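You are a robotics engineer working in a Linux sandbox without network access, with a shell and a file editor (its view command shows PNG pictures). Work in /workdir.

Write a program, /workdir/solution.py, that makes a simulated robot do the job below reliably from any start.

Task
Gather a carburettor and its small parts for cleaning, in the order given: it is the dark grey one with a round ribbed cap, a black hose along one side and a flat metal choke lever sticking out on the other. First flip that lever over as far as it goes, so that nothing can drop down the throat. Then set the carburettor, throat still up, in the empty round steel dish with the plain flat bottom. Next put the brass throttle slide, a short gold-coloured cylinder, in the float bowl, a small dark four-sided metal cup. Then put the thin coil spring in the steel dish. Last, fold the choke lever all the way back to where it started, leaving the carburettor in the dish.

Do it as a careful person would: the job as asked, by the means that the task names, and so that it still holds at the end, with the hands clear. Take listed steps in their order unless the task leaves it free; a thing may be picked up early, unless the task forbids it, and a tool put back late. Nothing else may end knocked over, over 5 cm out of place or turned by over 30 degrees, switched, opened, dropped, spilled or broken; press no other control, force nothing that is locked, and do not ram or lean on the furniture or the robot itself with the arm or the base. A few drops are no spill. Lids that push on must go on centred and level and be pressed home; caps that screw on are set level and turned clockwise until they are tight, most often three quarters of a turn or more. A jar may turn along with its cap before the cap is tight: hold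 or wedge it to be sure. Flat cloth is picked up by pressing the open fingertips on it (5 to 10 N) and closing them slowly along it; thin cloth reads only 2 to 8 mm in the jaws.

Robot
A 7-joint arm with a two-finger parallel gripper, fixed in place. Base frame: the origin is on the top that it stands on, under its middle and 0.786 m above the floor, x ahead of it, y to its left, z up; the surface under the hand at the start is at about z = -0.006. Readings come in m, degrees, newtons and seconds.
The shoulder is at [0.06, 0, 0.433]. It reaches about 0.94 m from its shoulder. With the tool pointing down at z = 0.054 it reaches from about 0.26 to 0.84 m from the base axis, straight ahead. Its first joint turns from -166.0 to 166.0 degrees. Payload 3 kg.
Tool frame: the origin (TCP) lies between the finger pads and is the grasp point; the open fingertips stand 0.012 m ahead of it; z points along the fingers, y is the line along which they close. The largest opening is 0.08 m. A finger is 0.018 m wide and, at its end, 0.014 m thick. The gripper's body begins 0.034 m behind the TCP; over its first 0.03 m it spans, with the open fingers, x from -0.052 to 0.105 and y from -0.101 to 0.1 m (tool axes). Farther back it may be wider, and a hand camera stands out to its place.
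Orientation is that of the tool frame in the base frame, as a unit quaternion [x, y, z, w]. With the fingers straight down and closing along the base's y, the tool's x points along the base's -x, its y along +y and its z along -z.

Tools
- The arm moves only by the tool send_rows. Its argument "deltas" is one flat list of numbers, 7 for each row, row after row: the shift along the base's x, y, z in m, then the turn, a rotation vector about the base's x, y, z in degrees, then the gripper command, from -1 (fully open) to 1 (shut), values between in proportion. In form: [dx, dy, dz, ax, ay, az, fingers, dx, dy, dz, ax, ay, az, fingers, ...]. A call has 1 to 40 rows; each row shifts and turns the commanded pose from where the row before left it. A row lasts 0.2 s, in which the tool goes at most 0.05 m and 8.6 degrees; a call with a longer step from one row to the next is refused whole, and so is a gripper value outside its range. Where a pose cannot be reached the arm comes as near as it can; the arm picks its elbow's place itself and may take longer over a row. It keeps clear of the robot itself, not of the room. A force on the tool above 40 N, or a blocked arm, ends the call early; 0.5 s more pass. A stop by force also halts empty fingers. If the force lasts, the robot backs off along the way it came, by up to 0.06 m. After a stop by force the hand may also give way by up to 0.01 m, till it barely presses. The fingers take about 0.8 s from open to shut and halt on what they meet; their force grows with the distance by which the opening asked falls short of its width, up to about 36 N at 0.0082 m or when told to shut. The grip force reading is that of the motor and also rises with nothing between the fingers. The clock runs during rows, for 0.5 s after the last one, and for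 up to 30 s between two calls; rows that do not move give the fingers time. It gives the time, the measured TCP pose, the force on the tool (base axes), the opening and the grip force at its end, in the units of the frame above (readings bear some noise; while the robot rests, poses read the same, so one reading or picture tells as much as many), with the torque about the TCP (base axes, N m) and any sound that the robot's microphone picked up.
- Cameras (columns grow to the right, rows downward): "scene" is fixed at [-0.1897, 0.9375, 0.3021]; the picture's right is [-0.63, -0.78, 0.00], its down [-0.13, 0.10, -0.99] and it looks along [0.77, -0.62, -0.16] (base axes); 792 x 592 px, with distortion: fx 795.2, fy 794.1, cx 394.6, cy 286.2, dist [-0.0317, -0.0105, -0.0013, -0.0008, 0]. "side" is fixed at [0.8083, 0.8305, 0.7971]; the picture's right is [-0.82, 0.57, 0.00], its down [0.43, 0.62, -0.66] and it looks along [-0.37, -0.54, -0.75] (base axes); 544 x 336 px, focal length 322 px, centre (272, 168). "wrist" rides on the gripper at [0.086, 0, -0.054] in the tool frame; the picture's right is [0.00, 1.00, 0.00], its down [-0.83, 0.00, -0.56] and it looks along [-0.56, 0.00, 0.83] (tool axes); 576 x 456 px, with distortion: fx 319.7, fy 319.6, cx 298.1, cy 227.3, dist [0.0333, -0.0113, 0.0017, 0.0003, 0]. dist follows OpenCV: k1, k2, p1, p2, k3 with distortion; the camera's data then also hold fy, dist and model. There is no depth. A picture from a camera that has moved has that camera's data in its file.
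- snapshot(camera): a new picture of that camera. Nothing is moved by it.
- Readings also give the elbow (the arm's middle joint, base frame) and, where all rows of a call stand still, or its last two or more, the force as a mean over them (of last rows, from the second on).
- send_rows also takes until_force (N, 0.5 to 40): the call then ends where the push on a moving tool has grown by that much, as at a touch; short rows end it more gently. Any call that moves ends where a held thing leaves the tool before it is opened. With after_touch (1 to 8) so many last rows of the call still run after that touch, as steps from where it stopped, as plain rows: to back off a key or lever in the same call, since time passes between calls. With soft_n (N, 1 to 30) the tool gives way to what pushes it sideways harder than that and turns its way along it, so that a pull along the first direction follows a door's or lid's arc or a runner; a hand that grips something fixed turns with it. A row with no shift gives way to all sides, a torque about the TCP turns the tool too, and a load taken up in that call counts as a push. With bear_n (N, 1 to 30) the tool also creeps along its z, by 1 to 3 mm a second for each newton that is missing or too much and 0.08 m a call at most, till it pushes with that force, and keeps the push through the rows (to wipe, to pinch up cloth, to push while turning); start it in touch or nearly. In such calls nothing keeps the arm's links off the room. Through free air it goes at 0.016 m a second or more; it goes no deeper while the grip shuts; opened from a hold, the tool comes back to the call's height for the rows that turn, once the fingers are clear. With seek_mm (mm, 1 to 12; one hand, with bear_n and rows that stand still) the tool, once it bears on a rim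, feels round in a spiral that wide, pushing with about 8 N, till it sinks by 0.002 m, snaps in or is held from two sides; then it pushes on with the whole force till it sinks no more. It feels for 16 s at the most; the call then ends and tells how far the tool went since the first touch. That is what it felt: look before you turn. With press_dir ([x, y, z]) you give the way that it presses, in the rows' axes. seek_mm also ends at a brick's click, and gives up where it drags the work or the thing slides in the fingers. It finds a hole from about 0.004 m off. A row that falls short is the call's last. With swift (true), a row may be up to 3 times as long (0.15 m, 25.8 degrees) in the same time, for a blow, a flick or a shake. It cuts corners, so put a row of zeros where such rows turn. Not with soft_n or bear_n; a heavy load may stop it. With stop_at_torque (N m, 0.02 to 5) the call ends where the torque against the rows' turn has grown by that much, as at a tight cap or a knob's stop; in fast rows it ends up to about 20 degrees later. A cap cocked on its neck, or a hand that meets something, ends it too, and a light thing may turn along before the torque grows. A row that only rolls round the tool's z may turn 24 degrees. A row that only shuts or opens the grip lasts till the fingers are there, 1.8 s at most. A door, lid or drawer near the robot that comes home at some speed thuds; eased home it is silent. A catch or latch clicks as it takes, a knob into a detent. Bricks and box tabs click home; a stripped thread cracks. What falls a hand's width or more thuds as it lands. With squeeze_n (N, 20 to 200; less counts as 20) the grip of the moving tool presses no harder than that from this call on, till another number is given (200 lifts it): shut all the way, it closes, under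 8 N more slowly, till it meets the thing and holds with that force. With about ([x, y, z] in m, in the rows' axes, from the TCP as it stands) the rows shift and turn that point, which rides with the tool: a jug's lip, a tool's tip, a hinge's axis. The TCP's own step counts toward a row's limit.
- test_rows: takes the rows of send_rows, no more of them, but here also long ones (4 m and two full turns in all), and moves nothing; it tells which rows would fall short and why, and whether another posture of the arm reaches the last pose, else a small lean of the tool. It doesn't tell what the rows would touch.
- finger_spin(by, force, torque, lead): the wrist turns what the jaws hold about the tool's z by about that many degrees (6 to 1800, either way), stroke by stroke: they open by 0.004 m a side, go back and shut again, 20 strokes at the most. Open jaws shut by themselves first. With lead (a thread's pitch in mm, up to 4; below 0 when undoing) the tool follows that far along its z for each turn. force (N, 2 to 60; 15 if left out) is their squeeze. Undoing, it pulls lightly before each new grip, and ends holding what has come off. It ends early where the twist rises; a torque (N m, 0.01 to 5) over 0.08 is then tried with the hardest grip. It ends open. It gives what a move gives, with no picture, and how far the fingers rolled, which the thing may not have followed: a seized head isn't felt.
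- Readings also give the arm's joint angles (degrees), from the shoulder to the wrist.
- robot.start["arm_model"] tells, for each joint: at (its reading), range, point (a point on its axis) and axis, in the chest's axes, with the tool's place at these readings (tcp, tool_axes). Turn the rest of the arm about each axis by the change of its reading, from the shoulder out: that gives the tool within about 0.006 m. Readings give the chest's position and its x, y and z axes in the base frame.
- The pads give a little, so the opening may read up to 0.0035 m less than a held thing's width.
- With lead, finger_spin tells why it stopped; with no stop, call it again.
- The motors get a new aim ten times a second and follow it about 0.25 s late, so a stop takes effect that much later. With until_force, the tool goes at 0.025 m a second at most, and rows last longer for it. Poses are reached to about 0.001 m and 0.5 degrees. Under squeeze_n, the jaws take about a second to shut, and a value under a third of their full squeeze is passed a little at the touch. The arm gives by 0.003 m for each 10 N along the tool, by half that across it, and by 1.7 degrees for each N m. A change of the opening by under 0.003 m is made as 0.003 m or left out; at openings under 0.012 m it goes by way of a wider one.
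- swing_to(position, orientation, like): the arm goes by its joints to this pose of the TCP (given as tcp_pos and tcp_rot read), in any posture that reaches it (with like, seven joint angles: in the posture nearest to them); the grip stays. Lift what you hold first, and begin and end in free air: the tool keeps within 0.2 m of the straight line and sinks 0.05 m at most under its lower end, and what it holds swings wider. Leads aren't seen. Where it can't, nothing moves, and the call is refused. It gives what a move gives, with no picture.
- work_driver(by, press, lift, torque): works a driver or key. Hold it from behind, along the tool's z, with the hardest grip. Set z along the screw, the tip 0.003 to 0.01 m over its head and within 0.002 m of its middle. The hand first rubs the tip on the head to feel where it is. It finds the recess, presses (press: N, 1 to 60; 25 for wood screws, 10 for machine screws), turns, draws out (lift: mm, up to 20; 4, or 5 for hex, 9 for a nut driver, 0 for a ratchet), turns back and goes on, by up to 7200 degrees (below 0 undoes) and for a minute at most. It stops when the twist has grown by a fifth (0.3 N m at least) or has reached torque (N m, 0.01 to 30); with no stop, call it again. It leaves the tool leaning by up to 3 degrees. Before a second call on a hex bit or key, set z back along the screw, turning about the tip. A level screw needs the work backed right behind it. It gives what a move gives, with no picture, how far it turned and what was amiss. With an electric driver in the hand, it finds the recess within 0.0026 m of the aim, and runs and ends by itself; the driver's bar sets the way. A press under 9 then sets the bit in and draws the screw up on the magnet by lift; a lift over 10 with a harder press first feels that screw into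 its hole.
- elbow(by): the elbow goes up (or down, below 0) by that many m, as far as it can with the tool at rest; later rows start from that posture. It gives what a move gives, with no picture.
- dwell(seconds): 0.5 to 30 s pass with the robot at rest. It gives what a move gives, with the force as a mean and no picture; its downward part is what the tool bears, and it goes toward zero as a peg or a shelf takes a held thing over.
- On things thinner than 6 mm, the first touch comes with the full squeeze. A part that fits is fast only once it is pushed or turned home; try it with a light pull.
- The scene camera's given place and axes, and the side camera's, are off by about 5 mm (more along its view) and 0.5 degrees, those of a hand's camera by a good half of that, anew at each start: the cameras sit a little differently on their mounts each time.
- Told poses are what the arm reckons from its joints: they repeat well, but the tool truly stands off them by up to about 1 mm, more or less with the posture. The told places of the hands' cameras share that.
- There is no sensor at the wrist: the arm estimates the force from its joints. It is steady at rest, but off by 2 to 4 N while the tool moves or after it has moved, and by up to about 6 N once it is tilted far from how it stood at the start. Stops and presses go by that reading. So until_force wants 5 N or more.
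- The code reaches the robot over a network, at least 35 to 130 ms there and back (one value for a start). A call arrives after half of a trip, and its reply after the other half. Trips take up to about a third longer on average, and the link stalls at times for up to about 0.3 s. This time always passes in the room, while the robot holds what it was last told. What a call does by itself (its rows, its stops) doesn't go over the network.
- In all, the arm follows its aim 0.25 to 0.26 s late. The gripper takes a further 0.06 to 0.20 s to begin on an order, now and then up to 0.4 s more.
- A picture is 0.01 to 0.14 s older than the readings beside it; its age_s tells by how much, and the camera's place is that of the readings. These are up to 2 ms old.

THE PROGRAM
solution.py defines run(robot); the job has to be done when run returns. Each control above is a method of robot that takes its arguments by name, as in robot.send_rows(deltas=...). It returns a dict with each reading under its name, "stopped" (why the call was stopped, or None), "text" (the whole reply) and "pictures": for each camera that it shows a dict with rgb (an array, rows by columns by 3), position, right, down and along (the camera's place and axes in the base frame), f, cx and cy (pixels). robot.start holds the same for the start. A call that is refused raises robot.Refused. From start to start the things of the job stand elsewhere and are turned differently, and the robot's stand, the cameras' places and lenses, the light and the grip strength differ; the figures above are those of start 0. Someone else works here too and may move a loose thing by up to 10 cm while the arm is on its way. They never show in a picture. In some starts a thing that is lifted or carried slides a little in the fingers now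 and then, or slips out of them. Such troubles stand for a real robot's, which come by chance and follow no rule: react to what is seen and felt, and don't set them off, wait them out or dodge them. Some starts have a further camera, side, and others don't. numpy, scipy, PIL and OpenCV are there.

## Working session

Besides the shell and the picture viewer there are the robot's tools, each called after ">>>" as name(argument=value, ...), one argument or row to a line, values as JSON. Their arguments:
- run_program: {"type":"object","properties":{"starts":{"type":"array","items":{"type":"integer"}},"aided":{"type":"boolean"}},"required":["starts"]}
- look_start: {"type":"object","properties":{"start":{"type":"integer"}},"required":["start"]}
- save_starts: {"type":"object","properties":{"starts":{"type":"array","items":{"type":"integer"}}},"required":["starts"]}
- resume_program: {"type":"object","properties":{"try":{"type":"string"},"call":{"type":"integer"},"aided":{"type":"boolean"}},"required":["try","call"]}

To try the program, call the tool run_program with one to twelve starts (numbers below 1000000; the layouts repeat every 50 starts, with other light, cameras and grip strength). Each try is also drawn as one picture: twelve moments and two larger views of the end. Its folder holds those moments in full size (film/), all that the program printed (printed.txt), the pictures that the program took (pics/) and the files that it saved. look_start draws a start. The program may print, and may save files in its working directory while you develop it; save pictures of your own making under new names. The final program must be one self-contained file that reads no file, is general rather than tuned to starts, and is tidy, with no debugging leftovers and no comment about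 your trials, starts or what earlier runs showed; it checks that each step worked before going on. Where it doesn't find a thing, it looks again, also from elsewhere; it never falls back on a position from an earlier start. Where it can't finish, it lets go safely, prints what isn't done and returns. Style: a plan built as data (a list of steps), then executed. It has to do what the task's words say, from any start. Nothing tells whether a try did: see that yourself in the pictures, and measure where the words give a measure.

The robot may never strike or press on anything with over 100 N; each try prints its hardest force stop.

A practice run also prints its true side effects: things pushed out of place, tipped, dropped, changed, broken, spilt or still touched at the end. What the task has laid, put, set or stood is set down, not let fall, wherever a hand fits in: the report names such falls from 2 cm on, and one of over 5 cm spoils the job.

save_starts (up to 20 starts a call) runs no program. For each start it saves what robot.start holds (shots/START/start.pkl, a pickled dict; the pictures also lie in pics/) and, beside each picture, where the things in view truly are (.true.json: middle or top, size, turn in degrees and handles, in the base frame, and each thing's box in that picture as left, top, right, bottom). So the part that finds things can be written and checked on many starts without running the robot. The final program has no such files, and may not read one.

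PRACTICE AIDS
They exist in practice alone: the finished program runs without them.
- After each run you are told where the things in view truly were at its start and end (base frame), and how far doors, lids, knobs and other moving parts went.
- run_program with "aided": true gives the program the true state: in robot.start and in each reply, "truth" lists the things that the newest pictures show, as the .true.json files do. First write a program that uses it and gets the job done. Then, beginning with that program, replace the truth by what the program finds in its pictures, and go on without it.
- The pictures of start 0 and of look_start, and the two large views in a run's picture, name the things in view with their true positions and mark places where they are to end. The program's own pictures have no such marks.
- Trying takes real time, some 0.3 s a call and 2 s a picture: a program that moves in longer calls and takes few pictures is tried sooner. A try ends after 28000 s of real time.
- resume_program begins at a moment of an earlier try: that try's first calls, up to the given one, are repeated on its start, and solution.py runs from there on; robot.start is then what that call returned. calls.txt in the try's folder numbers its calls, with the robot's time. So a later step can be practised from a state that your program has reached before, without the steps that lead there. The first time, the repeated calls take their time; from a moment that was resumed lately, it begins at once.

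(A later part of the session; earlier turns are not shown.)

```bash
cd /workdir && cat > tools_list.py <<'E'
import json,pickle,glob
import numpy as np
def truth(s):
    T={}
    for f in glob.glob(f'shots/{s}/pics/*.true.json'):
        for t in json.load(open(f))['things']: T[t['name']]=t
    return T
if __name__=='__main__':
  names=set()
  for s in range(40):
    T=truth(s); names|=set(T)
    d=pickle.load(open(f'shots/{s}/start.pkl','rb'))
    print(s,d['tcp_pos'],d['tcp_rot'],list(d['pictures']),d['pictures']['scene']['position'],d['pictures']['scene']['along'],d['pictures']['scene']['rgb'].shape)
    for n in ['lever-choke carburettor','steel parts dish','brass throttle slide','large float bowl','throttle spring']:
        t=T.get(n)
        print('    ',n[:12],t and (t['centre'],t['size'],t['yaw'],t['tilt'],t['foot_top_z']))
    t=T.get('choke lever'); print('    ',t and {k:t[k] for k in t if k not in('name','box','moves')})
  print(names)
E
python3 tools_list.py
```

```text
0 [0.4757, -0.0939, 0.3147] [0.0, 1.0, 0.0, 0.0] ['scene', 'wrist', 'side'] [-0.1897  0.9375  0.3021] [ 0.7687 -0.6186 -0.1629] (592, 792, 3)
     lever-choke  ([0.48, 0.304, 0.03], [0.082, 0.072, 0.107], -139.0, 90, [-0.006, 0.066])
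     steel parts  ([0.533, 0.599, 0.015], [0.15, 0.146, 0.042], 42.0, 0, [-0.006, 0.036])
     brass thrott ([0.374, 0.003, 0.002], [0.037, 0.017, 0.017], 132.0, 0, [-0.006, 0.011])
     large float  ([0.335, 0.126, 0.006], [0.067, 0.051, 0.024], -69.0, 0, [-0.006, 0.018])
     throttle spr ([0.488, 0.184, -0.001], [0.059, 0.01, 0.011], 120.0, 0, [-0.006, 0.005])
     {'centre': [0.492, 0.343, 0.051], 'handles': [[0.507, 0.349, 0.05]], 'axis': [0.0, 0.0, 1.0], 'pivot': [0.472, 0.334, 0.051], 'now': 0.0, 'shut_open': [0.0, 50.0]}
1 [0.4557, 0.1669, 0.2864] [0.0, 1.0, 0.0, 0.0] ['scene', 'wrist', 'side'] [1.2117 0.2848 0.3277] [-0.978   0.0572 -0.2005] (592, 792, 3)
     lever-choke  ([0.31, 0.385, 0.028], [0.082, 0.072, 0.107], 89.0, 90, [-0.008, 0.064])
     steel parts  ([0.397, 0.159, 0.013], [0.15, 0.146, 0.042], 175.0, 0, [-0.008, 0.034])
     brass thrott ([0.22, 0.63, 0.001], [0.037, 0.017, 0.017], 99.0, 0, [-0.008, 0.009])
     large float  ([0.37, 0.566, 0.004], [0.067, 0.051, 0.024], -78.0, 0, [-0.008, 0.016])
     throttle spr ([0.235, 0.748, -0.002], [0.059, 0.01, 0.011], 78.0, 0, [-0.008, 0.003])
     {'centre': [0.331, 0.35, 0.05], 'handles': [[0.326, 0.334, 0.048]], 'axis': [0.0, 0.0, 1.0], 'pivot': [0.337, 0.37, 0.049], 'now': 0.0, 'shut_open': [0.0, 50.0]}
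2 [0.5592, 0.032, 0.242] [0.0, 1.0, 0.0, 0.0] ['scene', 'wrist', 'side'] [ 0.5758 -0.8004  0.5208] [-0.3131  0.805  -0.504 ] (592, 792, 3)
     lever-choke  ([0.49, 0.076, 0.033], [0.082, 0.072, 0.107], 49.0, 90, [-0.003, 0.069])
     steel parts  ([0.295, -0.284, 0.018], [0.15, 0.146, 0.042], -153.0, 0, [-0.003, 0.039])
     brass thrott ([0.648, 0.356, 0.006], [0.037, 0.017, 0.017], 55.0, 0, [-0.003, 0.014])
     large float  ([0.654, 0.124, 0.009], [0.067, 0.051, 0.024], -145.0, 0, [-0.003, 0.021])
     throttle spr ([0.347, 0.498, 0.003], [0.059, 0.01, 0.011], -146.0, 0, [-0.003, 0.008])
     {'centre': [0.484, 0.036, 0.055], 'handles': [[0.47, 0.028, 0.053]], 'axis': [0.0, 0.0, 1.0], 'pivot': [0.502, 0.048, 0.054], 'now': 0.0, 'shut_open': [0.0, 50.0]}
3 [0.475, 0.0985, 0.277] [0.0, 1.0, 0.0, 0.0] ['scene', 'wrist', 'side'] [1.1363 0.1563 0.3006] [-0.9683  0.1647 -0.188 ] (592, 792, 3)
     lever-choke  ([0.344, 0.369, 0.031], [0.082, 0.072, 0.107], 86.0, 90, [-0.005, 0.067])
     steel parts  ([0.381, 0.075, 0.016], [0.15, 0.146, 0.042], -112.0, 0, [-0.005, 0.037])
     brass thrott ([0.329, 0.539, 0.003], [0.037, 0.017, 0.017], 142.0, 0, [-0.005, 0.012])
     large float  ([0.415, 0.679, 0.007], [0.067, 0.051, 0.024], 41.0, 0, [-0.005, 0.019])
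     throttle spr ([0.058, 0.669, 0.0], [0.059, 0.01, 0.011], -165.0, 0, [-0.005, 0.006])
     {'centre': [0.363, 0.333, 0.052], 'handles': [[0.357, 0.318, 0.051]], 'axis': [0.0, 0.0, 1.0], 'pivot': [0.371, 0.353, 0.052], 'now': 0.0, 'shut_open': [0.0, 50.0]}
4 [0.1098, 0.4151, 0.2607] [-0.001, 1.0, 0.0, 0.0] ['scene', 'wrist', 'side'] [1.1034 0.1861 0.3562] [-0.9357  0.1849 -0.3004] (592, 792, 3)
     lever-choke  ([0.272, 0.43, 0.029], [0.082, 0.072, 0.107], 97.0, 90, [-0.007, 0.065])
     steel parts  ([0.465, 0.199, 0.014], [0.15, 0.146, 0.042], 47.0, 0, [-0.007, 0.035])
     brass thrott ([-0.002, 0.598, 0.002], [0.037, 0.017, 0.017], -58.0, 0, [-0.007, 0.01])
     large float  ([0.368, 0.727, 0.005], [0.067, 0.051, 0.024], -5.0, 0, [-0.007, 0.017])
     throttle spr ([0.225, 0.513, -0.001], [0.059, 0.01, 0.011], 7.0, 0, [-0.007, 0.004])
     {'centre': [0.297, 0.398, 0.05], 'handles': [[0.294, 0.382, 0.049]], 'axis': [0.0, 0.0, 1.0], 'pivot': [0.301, 0.419, 0.05], 'now': 0.0, 'shut_open': [0.0, 50.0]}
5 [0.2874, 0.3306, 0.2178] [0.0, 1.0, 0.0, 0.0] ['scene', 'wrist', 'side'] [ 1.0495 -0.1934  0.3376] [-0.8085  0.5376 -0.2394] (592, 792, 3)
     lever-choke  ([0.354, 0.396, 0.028], [0.082, 0.072, 0.107], 88.0, 90, [-0.008, 0.064])
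     steel parts  ([0.418, 0.12, 0.013], [0.15, 0.146, 0.042], -7.0, 0, [-0.008, 0.034])
     brass thrott ([0.224, 0.387, 0.001], [0.037, 0.017, 0.017], 179.0, 0, [-0.008, 0.009])
     large float  ([0.454, 0.757, 0.004], [0.067, 0.051, 0.024], -38.0, 0, [-0.008, 0.016])
     throttle spr ([0.31, 0.545, -0.002], [0.059, 0.01, 0.011], -139.0, 0, [-0.008, 0.003])
     {'centre': [0.374, 0.361, 0.049], 'handles': [[0.369, 0.345, 0.048]], 'axis': [0.0, 0.0, 1.0], 'pivot': [0.381, 0.381, 0.049], 'now': 0.0, 'shut_open': [0.0, 50.0]}
6 [0.3232, 0.3611, 0.2978] [0.0, 1.0, -0.001, 0.0] ['scene', 'wrist', 'side'] [-0.4909  0.9663  0.3318] [ 0.8119 -0.562  -0.1583] (592, 792, 3)
     lever-choke  ([0.472, 0.29, 0.026], [0.082, 0.072, 0.107], -137.0, 90, [-0.01, 0.062])
     steel parts  ([0.473, 0.512, 0.011], [0.15, 0.146, 0.042], -122.0, 0, [-0.01, 0.032])
     brass thrott ([0.579, 0.005, -0.001], [0.037, 0.017, 0.017], 68.0, 0, [-0.01, 0.007])
     large float  ([0.337, 0.355, 0.002], [0.067, 0.051, 0.024], 104.0, 0, [-0.01, 0.014])
     throttle spr ([0.509, 0.035, -0.004], [0.059, 0.01, 0.011], 71.0, 0, [-0.01, 0.001])
     {'centre': [0.483, 0.329, 0.047], 'handles': [[0.498, 0.336, 0.046]], 'axis': [0.0, 0.0, 1.0], 'pivot': [0.464, 0.319, 0.047], 'now': 0.0, 'shut_open': [0.0, 50.0]}
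7 [0.2003, 0.4221, 0.2535] [0.0, 1.0, 0.0, 0.0] ['scene', 'wrist', 'side'] [1.0691 0.3865 0.4139] [-0.9417  0.0157 -0.336 ] (592, 792, 3)
     lever-choke  ([0.277, 0.458, 0.027], [0.082, 0.072, 0.107], 97.0, 90, [-0.009, 0.063])
     steel parts  ([0.36, 0.299, 0.012], [0.15, 0.146, 0.042], 95.0, 0, [-0.009, 0.033])
     brass thrott ([-0.018, 0.678, -0.001], [0.037, 0.017, 0.017], 30.0, 0, [-0.009, 0.008])
     large float  ([0.411, 0.657, 0.003], [0.067, 0.051, 0.024], 8.0, 0, [-0.009, 0.015])
     throttle spr ([0.17, 0.695, -0.004], [0.059, 0.01, 0.011], -93.0, 0, [-0.009, 0.001])
     {'centre': [0.302, 0.426, 0.048], 'handles': [[0.299, 0.41, 0.047]], 'axis': [0.0, 0.0, 1.0], 'pivot': [0.306, 0.447, 0.048], 'now': 0.0, 'shut_open': [0.0, 50.0]}
8 [0.2179, 0.4818, 0.274] [-0.001, 1.0, 0.0, 0.001] ['scene', 'wrist', 'side'] [0.4245 1.0986 0.4108] [-0.1314 -0.9124 -0.3876] (592, 792, 3)
     lever-choke  ([0.327, 0.347, 0.032], [0.082, 0.072, 0.107], 91.0, 90, [-0.004, 0.068])
     steel parts  ([0.378, 0.029, 0.017], [0.15, 0.146, 0.042], -21.0, 0, [-0.004, 0.038])
     brass thrott ([0.22, 0.453, 0.004], [0.037, 0.017, 0.017], 132.0, 0, [-0.004, 0.013])
     large float  ([0.423, 0.619, 0.008], [0.067, 0.051, 0.024], -68.0, 0, [-0.004, 0.02])
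     throttle spr ([0.226, 0.351, 0.001], [0.059, 0.01, 0.011], -30.0, 0, [-0.004, 0.007])
     {'centre': [0.349, 0.312, 0.053], 'handles': [[0.344, 0.297, 0.052]], 'axis': [0.0, 0.0, 1.0], 'pivot': [0.354, 0.333, 0.053], 'now': 0.0, 'shut_open': [0.0, 50.0]}
9 [-0.0033, 0.3758, 0.2952] [0.0, 1.0, 0.001, 0.0] ['scene', 'wrist', 'side'] [1.1663 0.2975 0.2991] [-0.9832 -0.0046 -0.1827] (592, 792, 3)
     lever-choke  ([0.289, 0.442, 0.028], [0.082, 0.072, 0.107], 96.0, 90, [-0.008, 0.064])
     steel parts  ([0.418, 0.096, 0.013], [0.15, 0.146, 0.042], 98.0, 0, [-0.008, 0.034])
     brass thrott ([0.183, 0.741, 0.001], [0.037, 0.017, 0.017], -15.0, 0, [-0.008, 0.009])
     large float  ([0.473, 0.498, 0.004], [0.067, 0.051, 0.024], -129.0, 0, [-0.008, 0.016])
     throttle spr ([0.265, 0.69, -0.002], [0.059, 0.01, 0.011], -90.0, 0, [-0.008, 0.003])
     {'centre': [0.314, 0.41, 0.05], 'handles': [[0.31, 0.394, 0.048]], 'axis': [0.0, 0.0, 1.0], 'pivot': [0.317, 0.431, 0.049], 'now': 0.0, 'shut_open': [0.0, 50.0]}
10 [0.0031, 0.4403, 0.2269] [0.001, 1.0, 0.0, 0.0] ['scene', 'wrist', 'side'] [1.1843 1.0177 0.5172] [-0.7153 -0.6123 -0.3368] (592, 792, 3)
     lever-choke  ([0.318, 0.389, 0.033], [0.082, 0.072, 0.107], 96.0, 90, [-0.003, 0.069])
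     steel parts  ([0.424, 0.08, 0.018], [0.15, 0.146, 0.042], 150.0, 0, [-0.003, 0.039])
     brass thrott ([0.364, 0.662, 0.006], [0.037, 0.017, 0.017], -7.0, 0, [-0.003, 0.014])
     large float  ([0.457, 0.496, 0.009], [0.067, 0.051, 0.024], -41.0, 0, [-0.003, 0.021])
     throttle spr ([0.17, 0.469, 0.003], [0.059, 0.01, 0.011], 114.0, 0, [-0.003, 0.008])
     {'centre': [0.343, 0.357, 0.054], 'handles': [[0.34, 0.341, 0.053]], 'axis': [0.0, 0.0, 1.0], 'pivot': [0.347, 0.378, 0.054], 'now': 0.0, 'shut_open': [0.0, 50.0]}
11 [0.1002, 0.4654, 0.3133] [0.001, 1.0, -0.001, 0.0] ['scene', 'wrist', 'side'] [1.2372 0.2939 0.4552] [-0.9491  0.0254 -0.3138] (592, 792, 3)
     lever-choke  ([0.357, 0.4, 0.027], [0.082, 0.072, 0.107], 86.0, 90, [-0.009, 0.063])
     steel parts  ([0.4, -0.015, 0.012], [0.15, 0.146, 0.042], 6.0, 0, [-0.009, 0.033])
     brass thrott ([0.289, 0.529, -0.001], [0.037, 0.017, 0.017], 118.0, 0, [-0.009, 0.008])
     large float  ([0.362, 0.785, 0.003], [0.067, 0.051, 0.024], -156.0, 0, [-0.009, 0.015])
     throttle spr ([0.24, 0.577, -0.004], [0.059, 0.01, 0.011], -79.0, 0, [-0.009, 0.002])
     {'centre': [0.376, 0.364, 0.048], 'handles': [[0.37, 0.349, 0.047]], 'axis': [0.0, 0.0, 1.0], 'pivot': [0.383, 0.384, 0.048], 'now': 0.0, 'shut_open': [0.0, 50.0]}
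12 [0.4825, -0.204, 0.2648] [0.0, 1.0, 0.0, 0.0] ['scene', 'wrist', 'side'] [0.7645 0.7313 0.3031] [-0.3935 -0.899  -0.1923] (592, 792, 3)
     lever-choke  ([0.518, -0.038, 0.033], [0.082, 0.072, 0.107], -176.0, 90, [-0.003, 0.069])
     steel parts  ([0.703, 0.025, 0.018], [0.15, 0.146, 0.042], 178.0, 0, [-0.003, 0.039])
     brass thrott ([0.341, -0.022, 0.006], [0.037, 0.017, 0.017], 112.0, 0, [-0.003, 0.014])
     large float  ([0.354, 0.105, 0.009], [0.067, 0.051, 0.024], -78.0, 0, [-0.003, 0.021])
     throttle spr ([0.184, -0.169, 0.003], [0.059, 0.01, 0.011], -53.0, 0, [-0.003, 0.008])
     {'centre': [0.551, -0.014, 0.055], 'handles': [[0.567, -0.018, 0.053]], 'axis': [0.0, 0.0, 1.0], 'pivot': [0.53, -0.009, 0.054], 'now': 0.0, 'shut_open': [0.0, 50.0]}
13 [0.0245, 0.5521, 0.2963] [-0.001, 1.0, 0.0, 0.0] ['scene', 'wrist', 'side'] [ 0.4802 -0.5766  0.4195] [-0.2005  0.9169 -0.3451] (592, 792, 3)
     lever-choke  ([0.338, 0.41, 0.03], [0.082, 0.072, 0.107], 90.0, 90, [-0.006, 0.066])
     steel parts  ([0.417, 0.071, 0.015], [0.15, 0.146, 0.042], -171.0, 0, [-0.006, 0.036])
     brass thrott ([0.158, 0.641, 0.003], [0.037, 0.017, 0.017], 112.0, 0, [-0.006, 0.011])
     large float  ([0.453, 0.696, 0.006], [0.067, 0.051, 0.024], -26.0, 0, [-0.006, 0.018])
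     throttle spr ([0.054, 0.677, 0.0], [0.059, 0.01, 0.011], 114.0, 0, [-0.006, 0.005])
     {'centre': [0.36, 0.375, 0.052], 'handles': [[0.355, 0.36, 0.05]], 'axis': [0.0, 0.0, 1.0], 'pivot': [0.366, 0.396, 0.051], 'now': 0.0, 'shut_open': [0.0, 50.0]}
14 [0.5512, 0.0961, 0.2225] [0.0, 1.0, 0.0, 0.0] ['scene', 'wrist', 'side'] [0.0481 1.1531 0.4485] [ 0.3166 -0.8482 -0.4246] (592, 792, 3)
     lever-choke  ([0.314, 0.387, 0.031], [0.082, 0.072, 0.107], 91.0, 90, [-0.005, 0.067])
     steel parts  ([0.403, 0.086, 0.016], [0.15, 0.146, 0.042], 109.0, 0, [-0.005, 0.037])
     brass thrott ([0.298, 0.746, 0.003], [0.037, 0.017, 0.017], 76.0, 0, [-0.005, 0.012])
     large float  ([0.461, 0.532, 0.007], [0.067, 0.051, 0.024], -148.0, 0, [-0.005, 0.019])
     throttle spr ([0.107, 0.66, 0.0], [0.059, 0.01, 0.011], -76.0, 0, [-0.005, 0.006])
     {'centre': [0.336, 0.353, 0.052], 'handles': [[0.331, 0.337, 0.051]], 'axis': [0.0, 0.0, 1.0], 'pivot': [0.342, 0.374, 0.052], 'now': 0.0, 'shut_open': [0.0, 50.0]}
15 [0.1909, 0.5123, 0.2216] [0.0, 1.0, -0.001, 0.0] ['scene', 'wrist', 'side'] [0.3235 1.1299 0.3366] [ 0.0324 -0.9618 -0.2717] (592, 792, 3)
     lever-choke  ([0.456, 0.332, 0.03], [0.082, 0.072, 0.107], -134.0, 90, [-0.006, 0.066])
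     steel parts  ([0.525, 0.512, 0.015], [0.15, 0.146, 0.042], -151.0, 0, [-0.006, 0.036])
     brass thrott ([0.651, 0.275, 0.003], [0.037, 0.017, 0.017], 30.0, 0, [-0.006, 0.011])
     large float  ([0.245, 0.273, 0.006], [0.067, 0.051, 0.024], 125.0, 0, [-0.006, 0.018])
     throttle spr ([0.561, -0.167, 0.0], [0.059, 0.01, 0.011], 61.0, 0, [-0.006, 0.005])
     {'centre': [0.464, 0.372, 0.051], 'handles': [[0.479, 0.379, 0.05]], 'axis': [0.0, 0.0, 1.0], 'pivot': [0.446, 0.361, 0.051], 'now': 0.0, 'shut_open': [0.0, 50.0]}
16 [0.3945, 0.3011, 0.2482] [-0.001, 1.0, -0.001, -0.001] ['scene', 'wrist', 'side'] [ 0.599  -0.6903  0.2997] [-0.278   0.9393 -0.2008] (592, 792, 3)
     lever-choke  ([0.48, -0.008, 0.028], [0.082, 0.072, 0.107], 38.0, 90, [-0.008, 0.064])
     steel parts  ([0.375, -0.088, 0.013], [0.15, 0.146, 0.042], 36.0, 0, [-0.008, 0.034])
     brass thrott ([0.681, 0.309, 0.001], [0.037, 0.017, 0.017], -120.0, 0, [-0.008, 0.009])
     large float  ([0.682, 0.032, 0.004], [0.067, 0.051, 0.024], -123.0, 0, [-0.008, 0.016])
     throttle spr ([0.37, 0.411, -0.002], [0.059, 0.01, 0.011], 74.0, 0, [-0.008, 0.003])
     {'centre': [0.466, -0.046, 0.049], 'handles': [[0.451, -0.052, 0.048]], 'axis': [0.0, 0.0, 1.0], 'pivot': [0.486, -0.038, 0.049], 'now': 0.0, 'shut_open': [0.0, 50.0]}
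17 [0.2868, 0.4352, 0.2683] [0.0, 1.0, 0.0, 0.0] ['scene', 'wrist', 'side'] [1.1222 0.5718 0.5154] [-0.8613 -0.267  -0.4323] (592, 792, 3)
     lever-choke  ([0.291, 0.416, 0.031], [0.082, 0.072, 0.107], 93.0, 90, [-0.005, 0.067])
     steel parts  ([0.402, 0.017, 0.016], [0.15, 0.146, 0.042], 35.0, 0, [-0.005, 0.037])
     brass thrott ([0.349, 0.64, 0.004], [0.037, 0.017, 0.017], -46.0, 0, [-0.005, 0.012])
     large float  ([0.43, 0.688, 0.007], [0.067, 0.051, 0.024], 83.0, 0, [-0.005, 0.019])
     throttle spr ([0.213, 0.494, 0.001], [0.059, 0.01, 0.011], -50.0, 0, [-0.005, 0.006])
     {'centre': [0.314, 0.383, 0.053], 'handles': [[0.31, 0.367, 0.051]], 'axis': [0.0, 0.0, 1.0], 'pivot': [0.319, 0.404, 0.052], 'now': 0.0, 'shut_open': [0.0, 50.0]}
18 [0.4696, 0.1224, 0.3113] [0.0, 1.0, 0.0, 0.0] ['scene', 'wrist', 'side'] [1.058  0.7578 0.471 ] [-0.8165 -0.4624 -0.3458] (592, 792, 3)
     lever-choke  ([0.293, 0.406, 0.027], [0.082, 0.072, 0.107], 94.0, 90, [-0.009, 0.063])
     steel parts  ([0.473, 0.072, 0.012], [0.15, 0.146, 0.042], 99.0, 0, [-0.009, 0.033])
     brass thrott ([0.174, 0.711, -0.001], [0.037, 0.017, 0.017], 26.0, 0, [-0.009, 0.008])
     large float  ([0.233, 0.636, 0.003], [0.067, 0.051, 0.024], -31.0, 0, [-0.009, 0.015])
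     throttle spr ([0.201, 0.44, -0.004], [0.059, 0.01, 0.011], -72.0, 0, [-0.009, 0.002])
     {'centre': [0.317, 0.373, 0.048], 'handles': [[0.313, 0.357, 0.047]], 'axis': [0.0, 0.0, 1.0], 'pivot': [0.321, 0.394, 0.048], 'now': 0.0, 'shut_open': [0.0, 50.0]}
19 [0.4063, 0.1797, 0.2182] [-0.001, 1.0, 0.0, 0.0] ['scene', 'wrist', 'side'] [0.812  1.0027 0.3514] [-0.629  -0.7201 -0.2927] (592, 792, 3)
     lever-choke  ([0.33, 0.354, 0.028], [0.082, 0.072, 0.107], 91.0, 90, [-0.008, 0.064])
     steel parts  ([0.427, 0.18, 0.013], [0.15, 0.146, 0.042], 138.0, 0, [-0.008, 0.034])
     brass thrott ([0.169, 0.331, 0.0], [0.037, 0.017, 0.017], -117.0, 0, [-0.008, 0.009])
     large float  ([0.359, 0.696, 0.004], [0.067, 0.051, 0.024], 91.0, 0, [-0.008, 0.016])
< truncated lines 139-149 >
...008, 0.064])
     steel parts  ([0.523, 0.508, 0.013], [0.15, 0.146, 0.042], 173.0, 0, [-0.008, 0.034])
     brass thrott ([0.49, 0.022, 0.001], [0.037, 0.017, 0.017], 60.0, 0, [-0.008, 0.009])
     large float  ([0.241, 0.35, 0.004], [0.067, 0.051, 0.024], 64.0, 0, [-0.008, 0.016])
     throttle spr ([0.61, -0.042, -0.002], [0.059, 0.01, 0.011], -52.0, 0, [-0.008, 0.003])
     {'centre': [0.465, 0.332, 0.049], 'handles': [[0.48, 0.339, 0.048]], 'axis': [0.0, 0.0, 1.0], 'pivot': [0.445, 0.324, 0.049], 'now': 0.0, 'shut_open': [0.0, 50.0]}
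22 [0.3521, 0.284, 0.3158] [0.0, 1.0, 0.0, 0.0] ['scene', 'wrist', 'side'] [1.0905 0.4567 0.3243] [-0.9693 -0.062  -0.238 ] (592, 792, 3)
     lever-choke  ([0.327, 0.412, 0.028], [0.082, 0.072, 0.107], 91.0, 90, [-0.008, 0.064])
     steel parts  ([0.48, 0.298, 0.013], [0.15, 0.146, 0.042], 9.0, 0, [-0.008, 0.034])
     brass thrott ([0.033, 0.596, 0.001], [0.037, 0.017, 0.017], 82.0, 0, [-0.008, 0.009])
     large float  ([0.295, 0.719, 0.004], [0.067, 0.051, 0.024], 45.0, 0, [-0.008, 0.016])
     throttle spr ([0.329, 0.541, -0.002], [0.059, 0.01, 0.011], 4.0, 0, [-0.008, 0.003])
     {'centre': [0.349, 0.377, 0.05], 'handles': [[0.344, 0.362, 0.048]], 'axis': [0.0, 0.0, 1.0], 'pivot': [0.355, 0.398, 0.049], 'now': 0.0, 'shut_open': [0.0, 50.0]}
23 [0.424, 0.1696, 0.3173] [0.001, 1.0, 0.0, 0.001] ['scene', 'wrist', 'side'] [1.0647 0.0392 0.4709] [-0.8318  0.3325 -0.4445] (592, 792, 3)
     lever-choke  ([0.319, 0.359, 0.036], [0.082, 0.072, 0.107], 88.0, 90, [0.0, 0.072])
     steel parts  ([0.458, 0.161, 0.021], [0.15, 0.146, 0.042], 114.0, 0, [0.0, 0.042])
     brass thrott ([0.219, 0.633, 0.008], [0.037, 0.017, 0.017], -165.0, 0, [0.0, 0.016])
     large float  ([0.492, 0.689, 0.012], [0.067, 0.051, 0.024], 172.0, 0, [0.0, 0.024])
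     throttle spr ([0.025, 0.638, 0.005], [0.059, 0.01, 0.011], -79.0, 0, [0.0, 0.01])
     {'centre': [0.339, 0.324, 0.057], 'handles': [[0.334, 0.308, 0.056]], 'axis': [0.0, 0.0, 1.0], 'pivot': [0.346, 0.344, 0.057], 'now': 0.0, 'shut_open': [0.0, 50.0]}
24 [0.3746, 0.3412, 0.2256] [0.0, 1.0, 0.0, 0.0] ['scene', 'wrist', 'side'] [-0.2089  1.0901  0.5506] [ 0.4778 -0.6879 -0.5464] (592, 792, 3)
     lever-choke  ([0.328, 0.414, 0.028], [0.082, 0.072, 0.107], 90.0, 90, [-0.008, 0.064])
     steel parts  ([0.398, 0.034, 0.013], [0.15, 0.146, 0.042], 59.0, 0, [-0.008, 0.034])
     brass thrott ([0.3, 0.724, 0.0], [0.037, 0.017, 0.017], -169.0, 0, [-0.008, 0.008])
     large float  ([0.331, 0.515, 0.004], [0.067, 0.051, 0.024], -35.0, 0, [-0.008, 0.016])
     throttle spr ([-0.018, 0.709, -0.003], [0.059, 0.01, 0.011], -110.0, 0, [-0.008, 0.002])
     {'centre': [0.35, 0.38, 0.049], 'handles': [[0.345, 0.364, 0.048]], 'axis': [0.0, 0.0, 1.0], 'pivot': [0.356, 0.4, 0.049], 'now': 0.0, 'shut_open': [0.0, 50.0]}
25 [0.3451, 0.3104, 0.2948] [0.001, 1.0, 0.0, 0.0] ['scene', 'wrist', 'side'] [ 0.9743 -0.0895  0.4823] [-0.7998  0.4402 -0.4082] (592, 792, 3)
     lever-choke  ([0.309, 0.365, 0.031], [0.082, 0.072, 0.107], 90.0, 90, [-0.005, 0.067])
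     steel parts  ([0.315, 0.218, 0.016], [0.15, 0.146, 0.042], -18.0, 0, [-0.005, 0.037])
     brass thrott ([0.11, 0.686, 0.003], [0.037, 0.017, 0.017], -180.0, 0, [-0.005, 0.012])
     large float  ([0.488, 0.498, 0.007], [0.067, 0.051, 0.024], 120.0, 0, [-0.005, 0.019])
     throttle spr ([0.194, 0.732, 0.0], [0.059, 0.01, 0.011], -5.0, 0, [-0.005, 0.006])
     {'centre': [0.331, 0.331, 0.052], 'handles': [[0.326, 0.316, 0.051]], 'axis': [0.0, 0.0, 1.0], 'pivot': [0.337, 0.352, 0.052], 'now': 0.0, 'shut_open': [0.0, 50.0]}
26 [0.4518, 0.2829, 0.2401] [0.0, 1.0, 0.0, 0.0] ['scene', 'wrist', 'side'] [0.3039 1.0557 0.5092] [ 0.124  -0.862  -0.4915] (592, 792, 3)
     lever-choke  ([0.482, 0.304, 0.031], [0.082, 0.072, 0.107], -142.0, 90, [-0.005, 0.067])
     steel parts  ([0.597, 0.499, 0.016], [0.15, 0.146, 0.042], -117.0, 0, [-0.005, 0.037])
     brass thrott ([0.432, -0.048, 0.003], [0.037, 0.017, 0.017], 50.0, 0, [-0.005, 0.012])
     large float  ([0.294, 0.201, 0.007], [0.067, 0.051, 0.024], 39.0, 0, [-0.005, 0.019])
     throttle spr ([0.357, -0.002, 0.0], [0.059, 0.01, 0.011], 66.0, 0, [-0.005, 0.006])
     {'centre': [0.496, 0.343, 0.052], 'handles': [[0.511, 0.348, 0.051]], 'axis': [0.0, 0.0, 1.0], 'pivot': [0.476, 0.335, 0.052], 'now': 0.0, 'shut_open': [0.0, 50.0]}
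27 [0.2877, 0.3433, 0.3006] [0.0, 1.0, 0.0, 0.0] ['scene', 'wrist', 'side'] [ 1.1266 -0.0194  0.3865] [-0.8987  0.3093 -0.3109] (592, 792, 3)
     lever-choke  ([0.338, 0.351, 0.028], [0.082, 0.072, 0.107], 88.0, 90, [-0.008, 0.064])
     steel parts  ([0.46, 0.185, 0.013], [0.15, 0.146, 0.042], -60.0, 0, [-0.008, 0.034])
     brass thrott ([0.241, 0.659, 0.0], [0.037, 0.017, 0.017], 60.0, 0, [-0.008, 0.009])
     large float  ([0.393, 0.46, 0.004], [0.067, 0.051, 0.024], -76.0, 0, [-0.008, 0.016])
     throttle spr ([0.277, 0.581, -0.003], [0.059, 0.01, 0.011], 97.0, 0, [-0.008, 0.003])
     {'centre': [0.358, 0.316, 0.049], 'handles': [[0.353, 0.301, 0.048]], 'axis': [0.0, 0.0, 1.0], 'pivot': [0.365, 0.336, 0.049], 'now': 0.0, 'shut_open': [0.0, 50.0]}
28 [0.457, 0.1614, 0.2542] [0.0, 1.0, 0.0, -0.001] ['scene', 'wrist', 'side'] [-0.132   0.9283  0.4607] [ 0.5964 -0.7223 -0.3502] (592, 792, 3)
     lever-choke  ([0.514, 0.262, 0.031], [0.082, 0.072, 0.107], -141.0, 90, [-0.005, 0.067])
     steel parts  ([0.592, 0.508, 0.016], [0.15, 0.146, 0.042], 164.0, 0, [-0.005, 0.037])
     brass thrott ([0.369, 0.324, 0.003], [0.037, 0.017, 0.017], 11.0, 0, [-0.005, 0.012])
     large float  ([0.268, 0.2, 0.007], [0.067, 0.051, 0.024], -98.0, 0, [-0.005, 0.019])
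     throttle spr ([0.371, 0.062, 0.0], [0.059, 0.01, 0.011], -46.0, 0, [-0.005, 0.006])
     {'centre': [0.527, 0.301, 0.052], 'handles': [[0.543, 0.307, 0.051]], 'axis': [0.0, 0.0, 1.0], 'pivot': [0.508, 0.292, 0.052], 'now': 0.0, 'shut_open': [0.0, 50.0]}
29 [0.484, 0.1258, 0.3077] [0.001, 1.0, 0.0, 0.0] ['scene', 'wrist', 'side'] [-0.2554  0.6473  0.3944] [ 0.8542 -0.401  -0.3309] (592, 792, 3)
     lever-choke  ([0.427, 0.359, 0.027], [0.082, 0.072, 0.107], -134.0, 90, [-0.009, 0.063])
     steel parts  ([0.559, 0.451, 0.012], [0.15, 0.146, 0.042], -61.0, 0, [-0.009, 0.033])
     brass thrott ([0.443, 0.257, -0.001], [0.037, 0.017, 0.017], 38.0, 0, [-0.009, 0.008])
     large float  ([0.302, 0.447, 0.003], [0.067, 0.051, 0.024], 137.0, 0, [-0.009, 0.015])
     throttle spr ([0.309, 0.15, -0.004], [0.059, 0.01, 0.011], -125.0, 0, [-0.009, 0.002])
     {'centre': [0.436, 0.399, 0.048], 'handles': [[0.45, 0.406, 0.047]], 'axis': [0.0, 0.0, 1.0], 'pivot': [0.417, 0.388, 0.048], 'now': 0.0, 'shut_open': [0.0, 50.0]}
30 [0.3306, 0.4382, 0.2715] [0.0, 1.0, 0.0, 0.0] ['scene', 'wrist', 'side'] [1.1784 0.3438 0.4644] [-0.9139 -0.1367 -0.3823] (592, 792, 3)
     lever-choke  ([0.334, 0.339, 0.036], [0.082, 0.072, 0.107], 90.0, 90, [0.0, 0.072])
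     steel parts  ([0.403, -0.028, 0.021], [0.15, 0.146, 0.042], 99.0, 0, [0.0, 0.042])
     brass thrott ([0.284, 0.511, 0.008], [0.037, 0.017, 0.017], 55.0, 0, [0.0, 0.016])
     large float  ([0.526, 0.414, 0.012], [0.067, 0.051, 0.024], -149.0, 0, [0.0, 0.024])
     throttle spr ([0.397, 0.574, 0.005], [0.059, 0.01, 0.011], 161.0, 0, [0.0, 0.01])
     {'centre': [0.355, 0.305, 0.057], 'handles': [[0.35, 0.289, 0.056]], 'axis': [0.0, 0.0, 1.0], 'pivot': [0.361, 0.325, 0.057], 'now': 0.0, 'shut_open': [0.0, 50.0]}
31 [0.536, 0.0819, 0.247] [0.001, 1.0, 0.0, 0.0] ['scene', 'wrist', 'side'] [0.9475 0.9244 0.3744] [-0.6282 -0.7053 -0.3285] (592, 792, 3)
     lever-choke  ([0.397, 0.267, 0.026], [0.082, 0.072, 0.107], -136.0, 90, [-0.01, 0.062])
     steel parts  ([0.485, 0.511, 0.011], [0.15, 0.146, 0.042], -2.0, 0, [-0.01, 0.032])
     brass thrott ([0.516, 0.245, -0.001], [0.037, 0.017, 0.017], 71.0, 0, [-0.01, 0.007])
     large float  ([0.336, 0.367, 0.002], [0.067, 0.051, 0.024], -147.0, 0, [-0.01, 0.014])
     throttle spr ([0.342, 0.096, -0.004], [0.059, 0.01, 0.011], -36.0, 0, [-0.01, 0.001])
     {'centre': [0.407, 0.306, 0.047], 'handles': [[0.421, 0.313, 0.046]], 'axis': [0.0, 0.0, 1.0], 'pivot': [0.388, 0.296, 0.047], 'now': 0.0, 'shut_open': [0.0, 50.0]}
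32 [0.0263, 0.3834, 0.2656] [0.0, 1.0, 0.0, 0.0] ['scene', 'wrist', 'side'] [1.0212 0.9138 0.3267] [-0.7879 -0.576  -0.2177] (592, 792, 3)
     lever-choke  ([0.256, 0.426, 0.028], [0.082, 0.072, 0.107], 97.0, 90, [-0.008, 0.064])
     steel parts  ([0.477, 0.06, 0.013], [0.15, 0.146, 0.042], -162.0, 0, [-0.008, 0.034])
     brass thrott ([0.283, 0.642, 0.001], [0.037, 0.017, 0.017], 90.0, 0, [-0.008, 0.009])
     large float  ([0.368, 0.627, 0.004], [0.067, 0.051, 0.024], -156.0, 0, [-0.008, 0.016])
     throttle spr ([0.232, 0.804, -0.002], [0.059, 0.01, 0.011], 11.0, 0, [-0.008, 0.003])
     {'centre': [0.282, 0.394, 0.05], 'handles': [[0.279, 0.378, 0.048]], 'axis': [0.0, 0.0, 1.0], 'pivot': [0.285, 0.415, 0.049], 'now': 0.0, 'shut_open': [0.0, 50.0]}
33 [0.2921, 0.3343, 0.3207] [0.0, 1.0, 0.0, 0.0] ['scene', 'wrist', 'side'] [0.0335 0.9794 0.4919] [ 0.2591 -0.8194 -0.5113] (592, 792, 3)
     lever-choke  ([0.347, 0.338, 0.035], [0.082, 0.072, 0.107], -128.0, 90, [-0.001, 0.071])
     steel parts  ([0.391, 0.551, 0.02], [0.15, 0.146, 0.042], 139.0, 0, [-0.001, 0.041])
     brass thrott ([0.355, 0.141, 0.008], [0.037, 0.017, 0.017], 55.0, 0, [-0.001, 0.016])
     large float  ([0.158, 0.326, 0.011], [0.067, 0.051, 0.024], 89.0, 0, [-0.001, 0.023])
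     throttle spr ([0.51, -0.134, 0.005], [0.059, 0.01, 0.011], 77.0, 0, [-0.001, 0.01])
     {'centre': [0.352, 0.379, 0.056], 'handles': [[0.365, 0.388, 0.055]], 'axis': [0.0, 0.0, 1.0], 'pivot': [0.335, 0.366, 0.056], 'now': 0.0, 'shut_open': [0.0, 50.0]}
34 [0.1772, 0.4513, 0.3168] [0.0, 1.0, 0.0, 0.0] ['scene', 'wrist', 'side'] [1.0764 0.7592 0.4899] [-0.7979 -0.4359 -0.4163] (592, 792, 3)
     lever-choke  ([0.408, 0.392, 0.026], [0.082, 0.072, 0.107], 84.0, 90, [-0.01, 0.062])
     steel parts  ([0.47, 0.107, 0.011], [0.15, 0.146, 0.042], -171.0, 0, [-0.01, 0.032])
     brass thrott ([0.261, 0.326, -0.001], [0.037, 0.017, 0.017], -79.0, 0, [-0.01, 0.007])
     large float  ([0.469, 0.609, 0.002], [0.067, 0.051, 0.024], 25.0, 0, [-0.01, 0.014])
     throttle spr ([0.135, 0.694, -0.004], [0.059, 0.01, 0.011], -95.0, 0, [-0.01, 0.001])
     {'centre': [0.426, 0.355, 0.048], 'handles': [[0.42, 0.34, 0.046]], 'axis': [0.0, 0.0, 1.0], 'pivot': [0.434, 0.375, 0.047], 'now': 0.0, 'shut_open': [0.0, 50.0]}
35 [0.2941, 0.3607, 0.3254] [0.0, 1.0, 0.0, 0.0] ['scene', 'wrist', 'side'] [1.1866 0.2735 0.445 ] [-0.9064 -0.1187 -0.4054] (592, 792, 3)
     lever-choke  ([0.481, 0.071, 0.033], [0.082, 0.072, 0.107], 47.0, 90, [-0.003, 0.069])
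     steel parts  ([0.376, -0.128, 0.018], [0.15, 0.146, 0.042], -136.0, 0, [-0.003, 0.039])
     brass thrott ([0.617, 0.435, 0.006], [0.037, 0.017, 0.017], 147.0, 0, [-0.003, 0.014])
     large float  ([0.69, 0.207, 0.009], [0.067, 0.051, 0.024], 72.0, 0, [-0.003, 0.021])
     throttle spr ([0.369, 0.506, 0.003], [0.059, 0.01, 0.011], -94.0, 0, [-0.003, 0.008])
     {'centre': [0.473, 0.031, 0.054], 'handles': [[0.459, 0.023, 0.053]], 'axis': [0.0, 0.0, 1.0], 'pivot': [0.491, 0.042, 0.054], 'now': 0.0, 'shut_open': [0.0, 50.0]}
36 [0.4357, 0.3253, 0.2768] [0.0, 1.0, 0.0, 0.0] ['scene', 'wrist', 'side'] [1.0052 0.8297 0.486 ] [-0.7393 -0.5407 -0.4015] (592, 792, 3)
     lever-choke  ([0.374, 0.388, 0.034], [0.082, 0.072, 0.107], 83.0, 90, [-0.002, 0.07])
     steel parts  ([0.474, 0.159, 0.019], [0.15, 0.146, 0.042], 110.0, 0, [-0.002, 0.04])
     brass thrott ([0.25, 0.564, 0.007], [0.037, 0.017, 0.017], -106.0, 0, [-0.002, 0.015])
     large float  ([0.369, 0.66, 0.01], [0.067, 0.051, 0.024], -51.0, 0, [-0.002, 0.022])
     throttle spr ([0.239, 0.417, 0.004], [0.059, 0.01, 0.011], -55.0, 0, [-0.002, 0.009])
     {'centre': [0.392, 0.351, 0.056], 'handles': [[0.385, 0.336, 0.054]], 'axis': [0.0, 0.0, 1.0], 'pivot': [0.4, 0.371, 0.055], 'now': 0.0, 'shut_open': [0.0, 50.0]}
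37 [0.49, 0.2708, 0.2763] [-0.001, 1.0, 0.0, 0.0] ['scene', 'wrist', 'side'] [1.1594 0.5576 0.2839] [-0.9471 -0.2615 -0.1861] (592, 792, 3)
     lever-choke  ([0.296, 0.454, 0.028], [0.082, 0.072, 0.107], 95.0, 90, [-0.008, 0.064])
     steel parts  ([0.448, 0.177, 0.013], [0.15, 0.146, 0.042], 163.0, 0, [-0.008, 0.034])
     brass thrott ([0.175, 0.516, 0.001], [0.037, 0.017, 0.017], -73.0, 0, [-0.008, 0.009])
     large float  ([0.49, 0.595, 0.004], [0.067, 0.051, 0.024], 32.0, 0, [-0.008, 0.016])
     throttle spr ([0.235, 0.641, -0.002], [0.059, 0.01, 0.011], -116.0, 0, [-0.008, 0.003])
     {'centre': [0.321, 0.421, 0.049], 'handles': [[0.317, 0.405, 0.048]], 'axis': [0.0, 0.0, 1.0], 'pivot': [0.325, 0.442, 0.049], 'now': 0.0, 'shut_open': [0.0, 50.0]}
38 [0.6315, 0.2303, 0.2205] [0.001, 1.0, 0.0, 0.0] ['scene', 'wrist', 'side'] [-0.2502  0.9136  0.4106] [ 0.6119 -0.6912 -0.3845] (592, 792, 3)
     lever-choke  ([0.323, 0.428, 0.034], [0.082, 0.072, 0.107], 90.0, 90, [-0.002, 0.07])
     steel parts  ([0.488, 0.017, 0.019], [0.15, 0.146, 0.042], 176.0, 0, [-0.002, 0.04])
     brass thrott ([0.285, 0.328, 0.006], [0.037, 0.017, 0.017], -25.0, 0, [-0.002, 0.015])
     large float  ([0.283, 0.547, 0.01], [0.067, 0.051, 0.024], -99.0, 0, [-0.002, 0.022])
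     throttle spr ([0.15, 0.622, 0.003], [0.059, 0.01, 0.011], 71.0, 0, [-0.002, 0.009])
     {'centre': [0.345, 0.393, 0.055], 'handles': [[0.34, 0.378, 0.054]], 'axis': [0.0, 0.0, 1.0], 'pivot': [0.351, 0.414, 0.055], 'now': 0.0, 'shut_open': [0.0, 50.0]}
39 [0.3469, 0.3642, 0.2422] [-0.001, 1.0, 0.0, 0.0] ['scene', 'wrist', 'side'] [ 0.8652 -0.3506  0.4632] [-0.6924  0.5977 -0.404 ] (592, 792, 3)
     lever-choke  ([0.288, 0.413, 0.031], [0.082, 0.072, 0.107], 92.0, 90, [-0.005, 0.067])
     steel parts  ([0.363, 0.055, 0.016], [0.15, 0.146, 0.042], 105.0, 0, [-0.005, 0.037])
     brass thrott ([0.369, 0.698, 0.003], [0.037, 0.017, 0.017], 98.0, 0, [-0.005, 0.012])
     large float  ([0.34, 0.584, 0.007], [0.067, 0.051, 0.024], 80.0, 0, [-0.005, 0.019])
     throttle spr ([0.266, 0.565, 0.0], [0.059, 0.01, 0.011], -151.0, 0, [-0.005, 0.005])
     {'centre': [0.311, 0.38, 0.052], 'handles': [[0.307, 0.364, 0.051]], 'axis': [0.0, 0.0, 1.0], 'pivot': [0.316, 0.401, 0.052], 'now': 0.0, 'shut_open': [0.0, 50.0]}
{'clear plastic wrapper', 'throttle drum', 'ribbed carburettor cap', 'steel parts dish', 'long paper towel', 'small cleaning brush', 'choke lever', 'large float bowl', 'brass throttle slide', 'flat paper towel', 'variator pulley', 'domed carburettor', 'black roller weight', 'choke plate', 'valve diaphragm', 'steel roller weight', 'black valve cover', 'slide in the throat', 'crumpled tissue', 'paper offcut', 'steel pulley bush', 'lever-choke carburettor', 'variator ramp plate', 'throttle spring', 'white wrapping paper', 'idle screw', 'small carburettor', 'clutch bell', 'wire brush', 'clutch pulley', 'cover screw'}
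```

```bash
cd /workdir && mkdir -p v && cat > mont.py <<'E'
import sys,cv2,numpy as np
def mont(ims,cols,out,w=None):
    ims=[cv2.imread(i) if isinstance(i,str) else i for i in ims]
    if w: ims=[cv2.resize(i,(w,int(i.shape[0]*w/i.shape[1])),interpolation=cv2.INTER_AREA if w<i.shape[1] else cv2.INTER_CUBIC) for i in ims]
    H=max(i.shape[0] for i in ims);W=max(i.shape[1] for i in ims)
    rows=(len(ims)+cols-1)//cols
    M=np.zeros((rows*H,cols*W,3),np.uint8)
    for k,i in enumerate(ims):
        if i.ndim==2: i=np.dstack([i]*3)
        M[k//cols*H:k//cols*H+i.shape[0],k%cols*W:k%cols*W+i.shape[1]]=i
    cv2.imwrite(out,M)
if __name__=='__main__':
    mont(sys.argv[4:],int(sys.argv[2]),sys.argv[1],int(sys.argv[3]) or None)
E
python3 mont.py v/a.png 2 0 shots/{0,1,2,12}/pics/000_scene.png; python3 mont.py v/b.png 3 0 shots/{0,1,2,3,4,5,12,15,16}/pics/000_wrist.png;  python3 mont.py v/c.png 3 0 shots/{0,1,2,3,4,5,12,15,16}/pics/000_side.png
```

```text
(no output)
```

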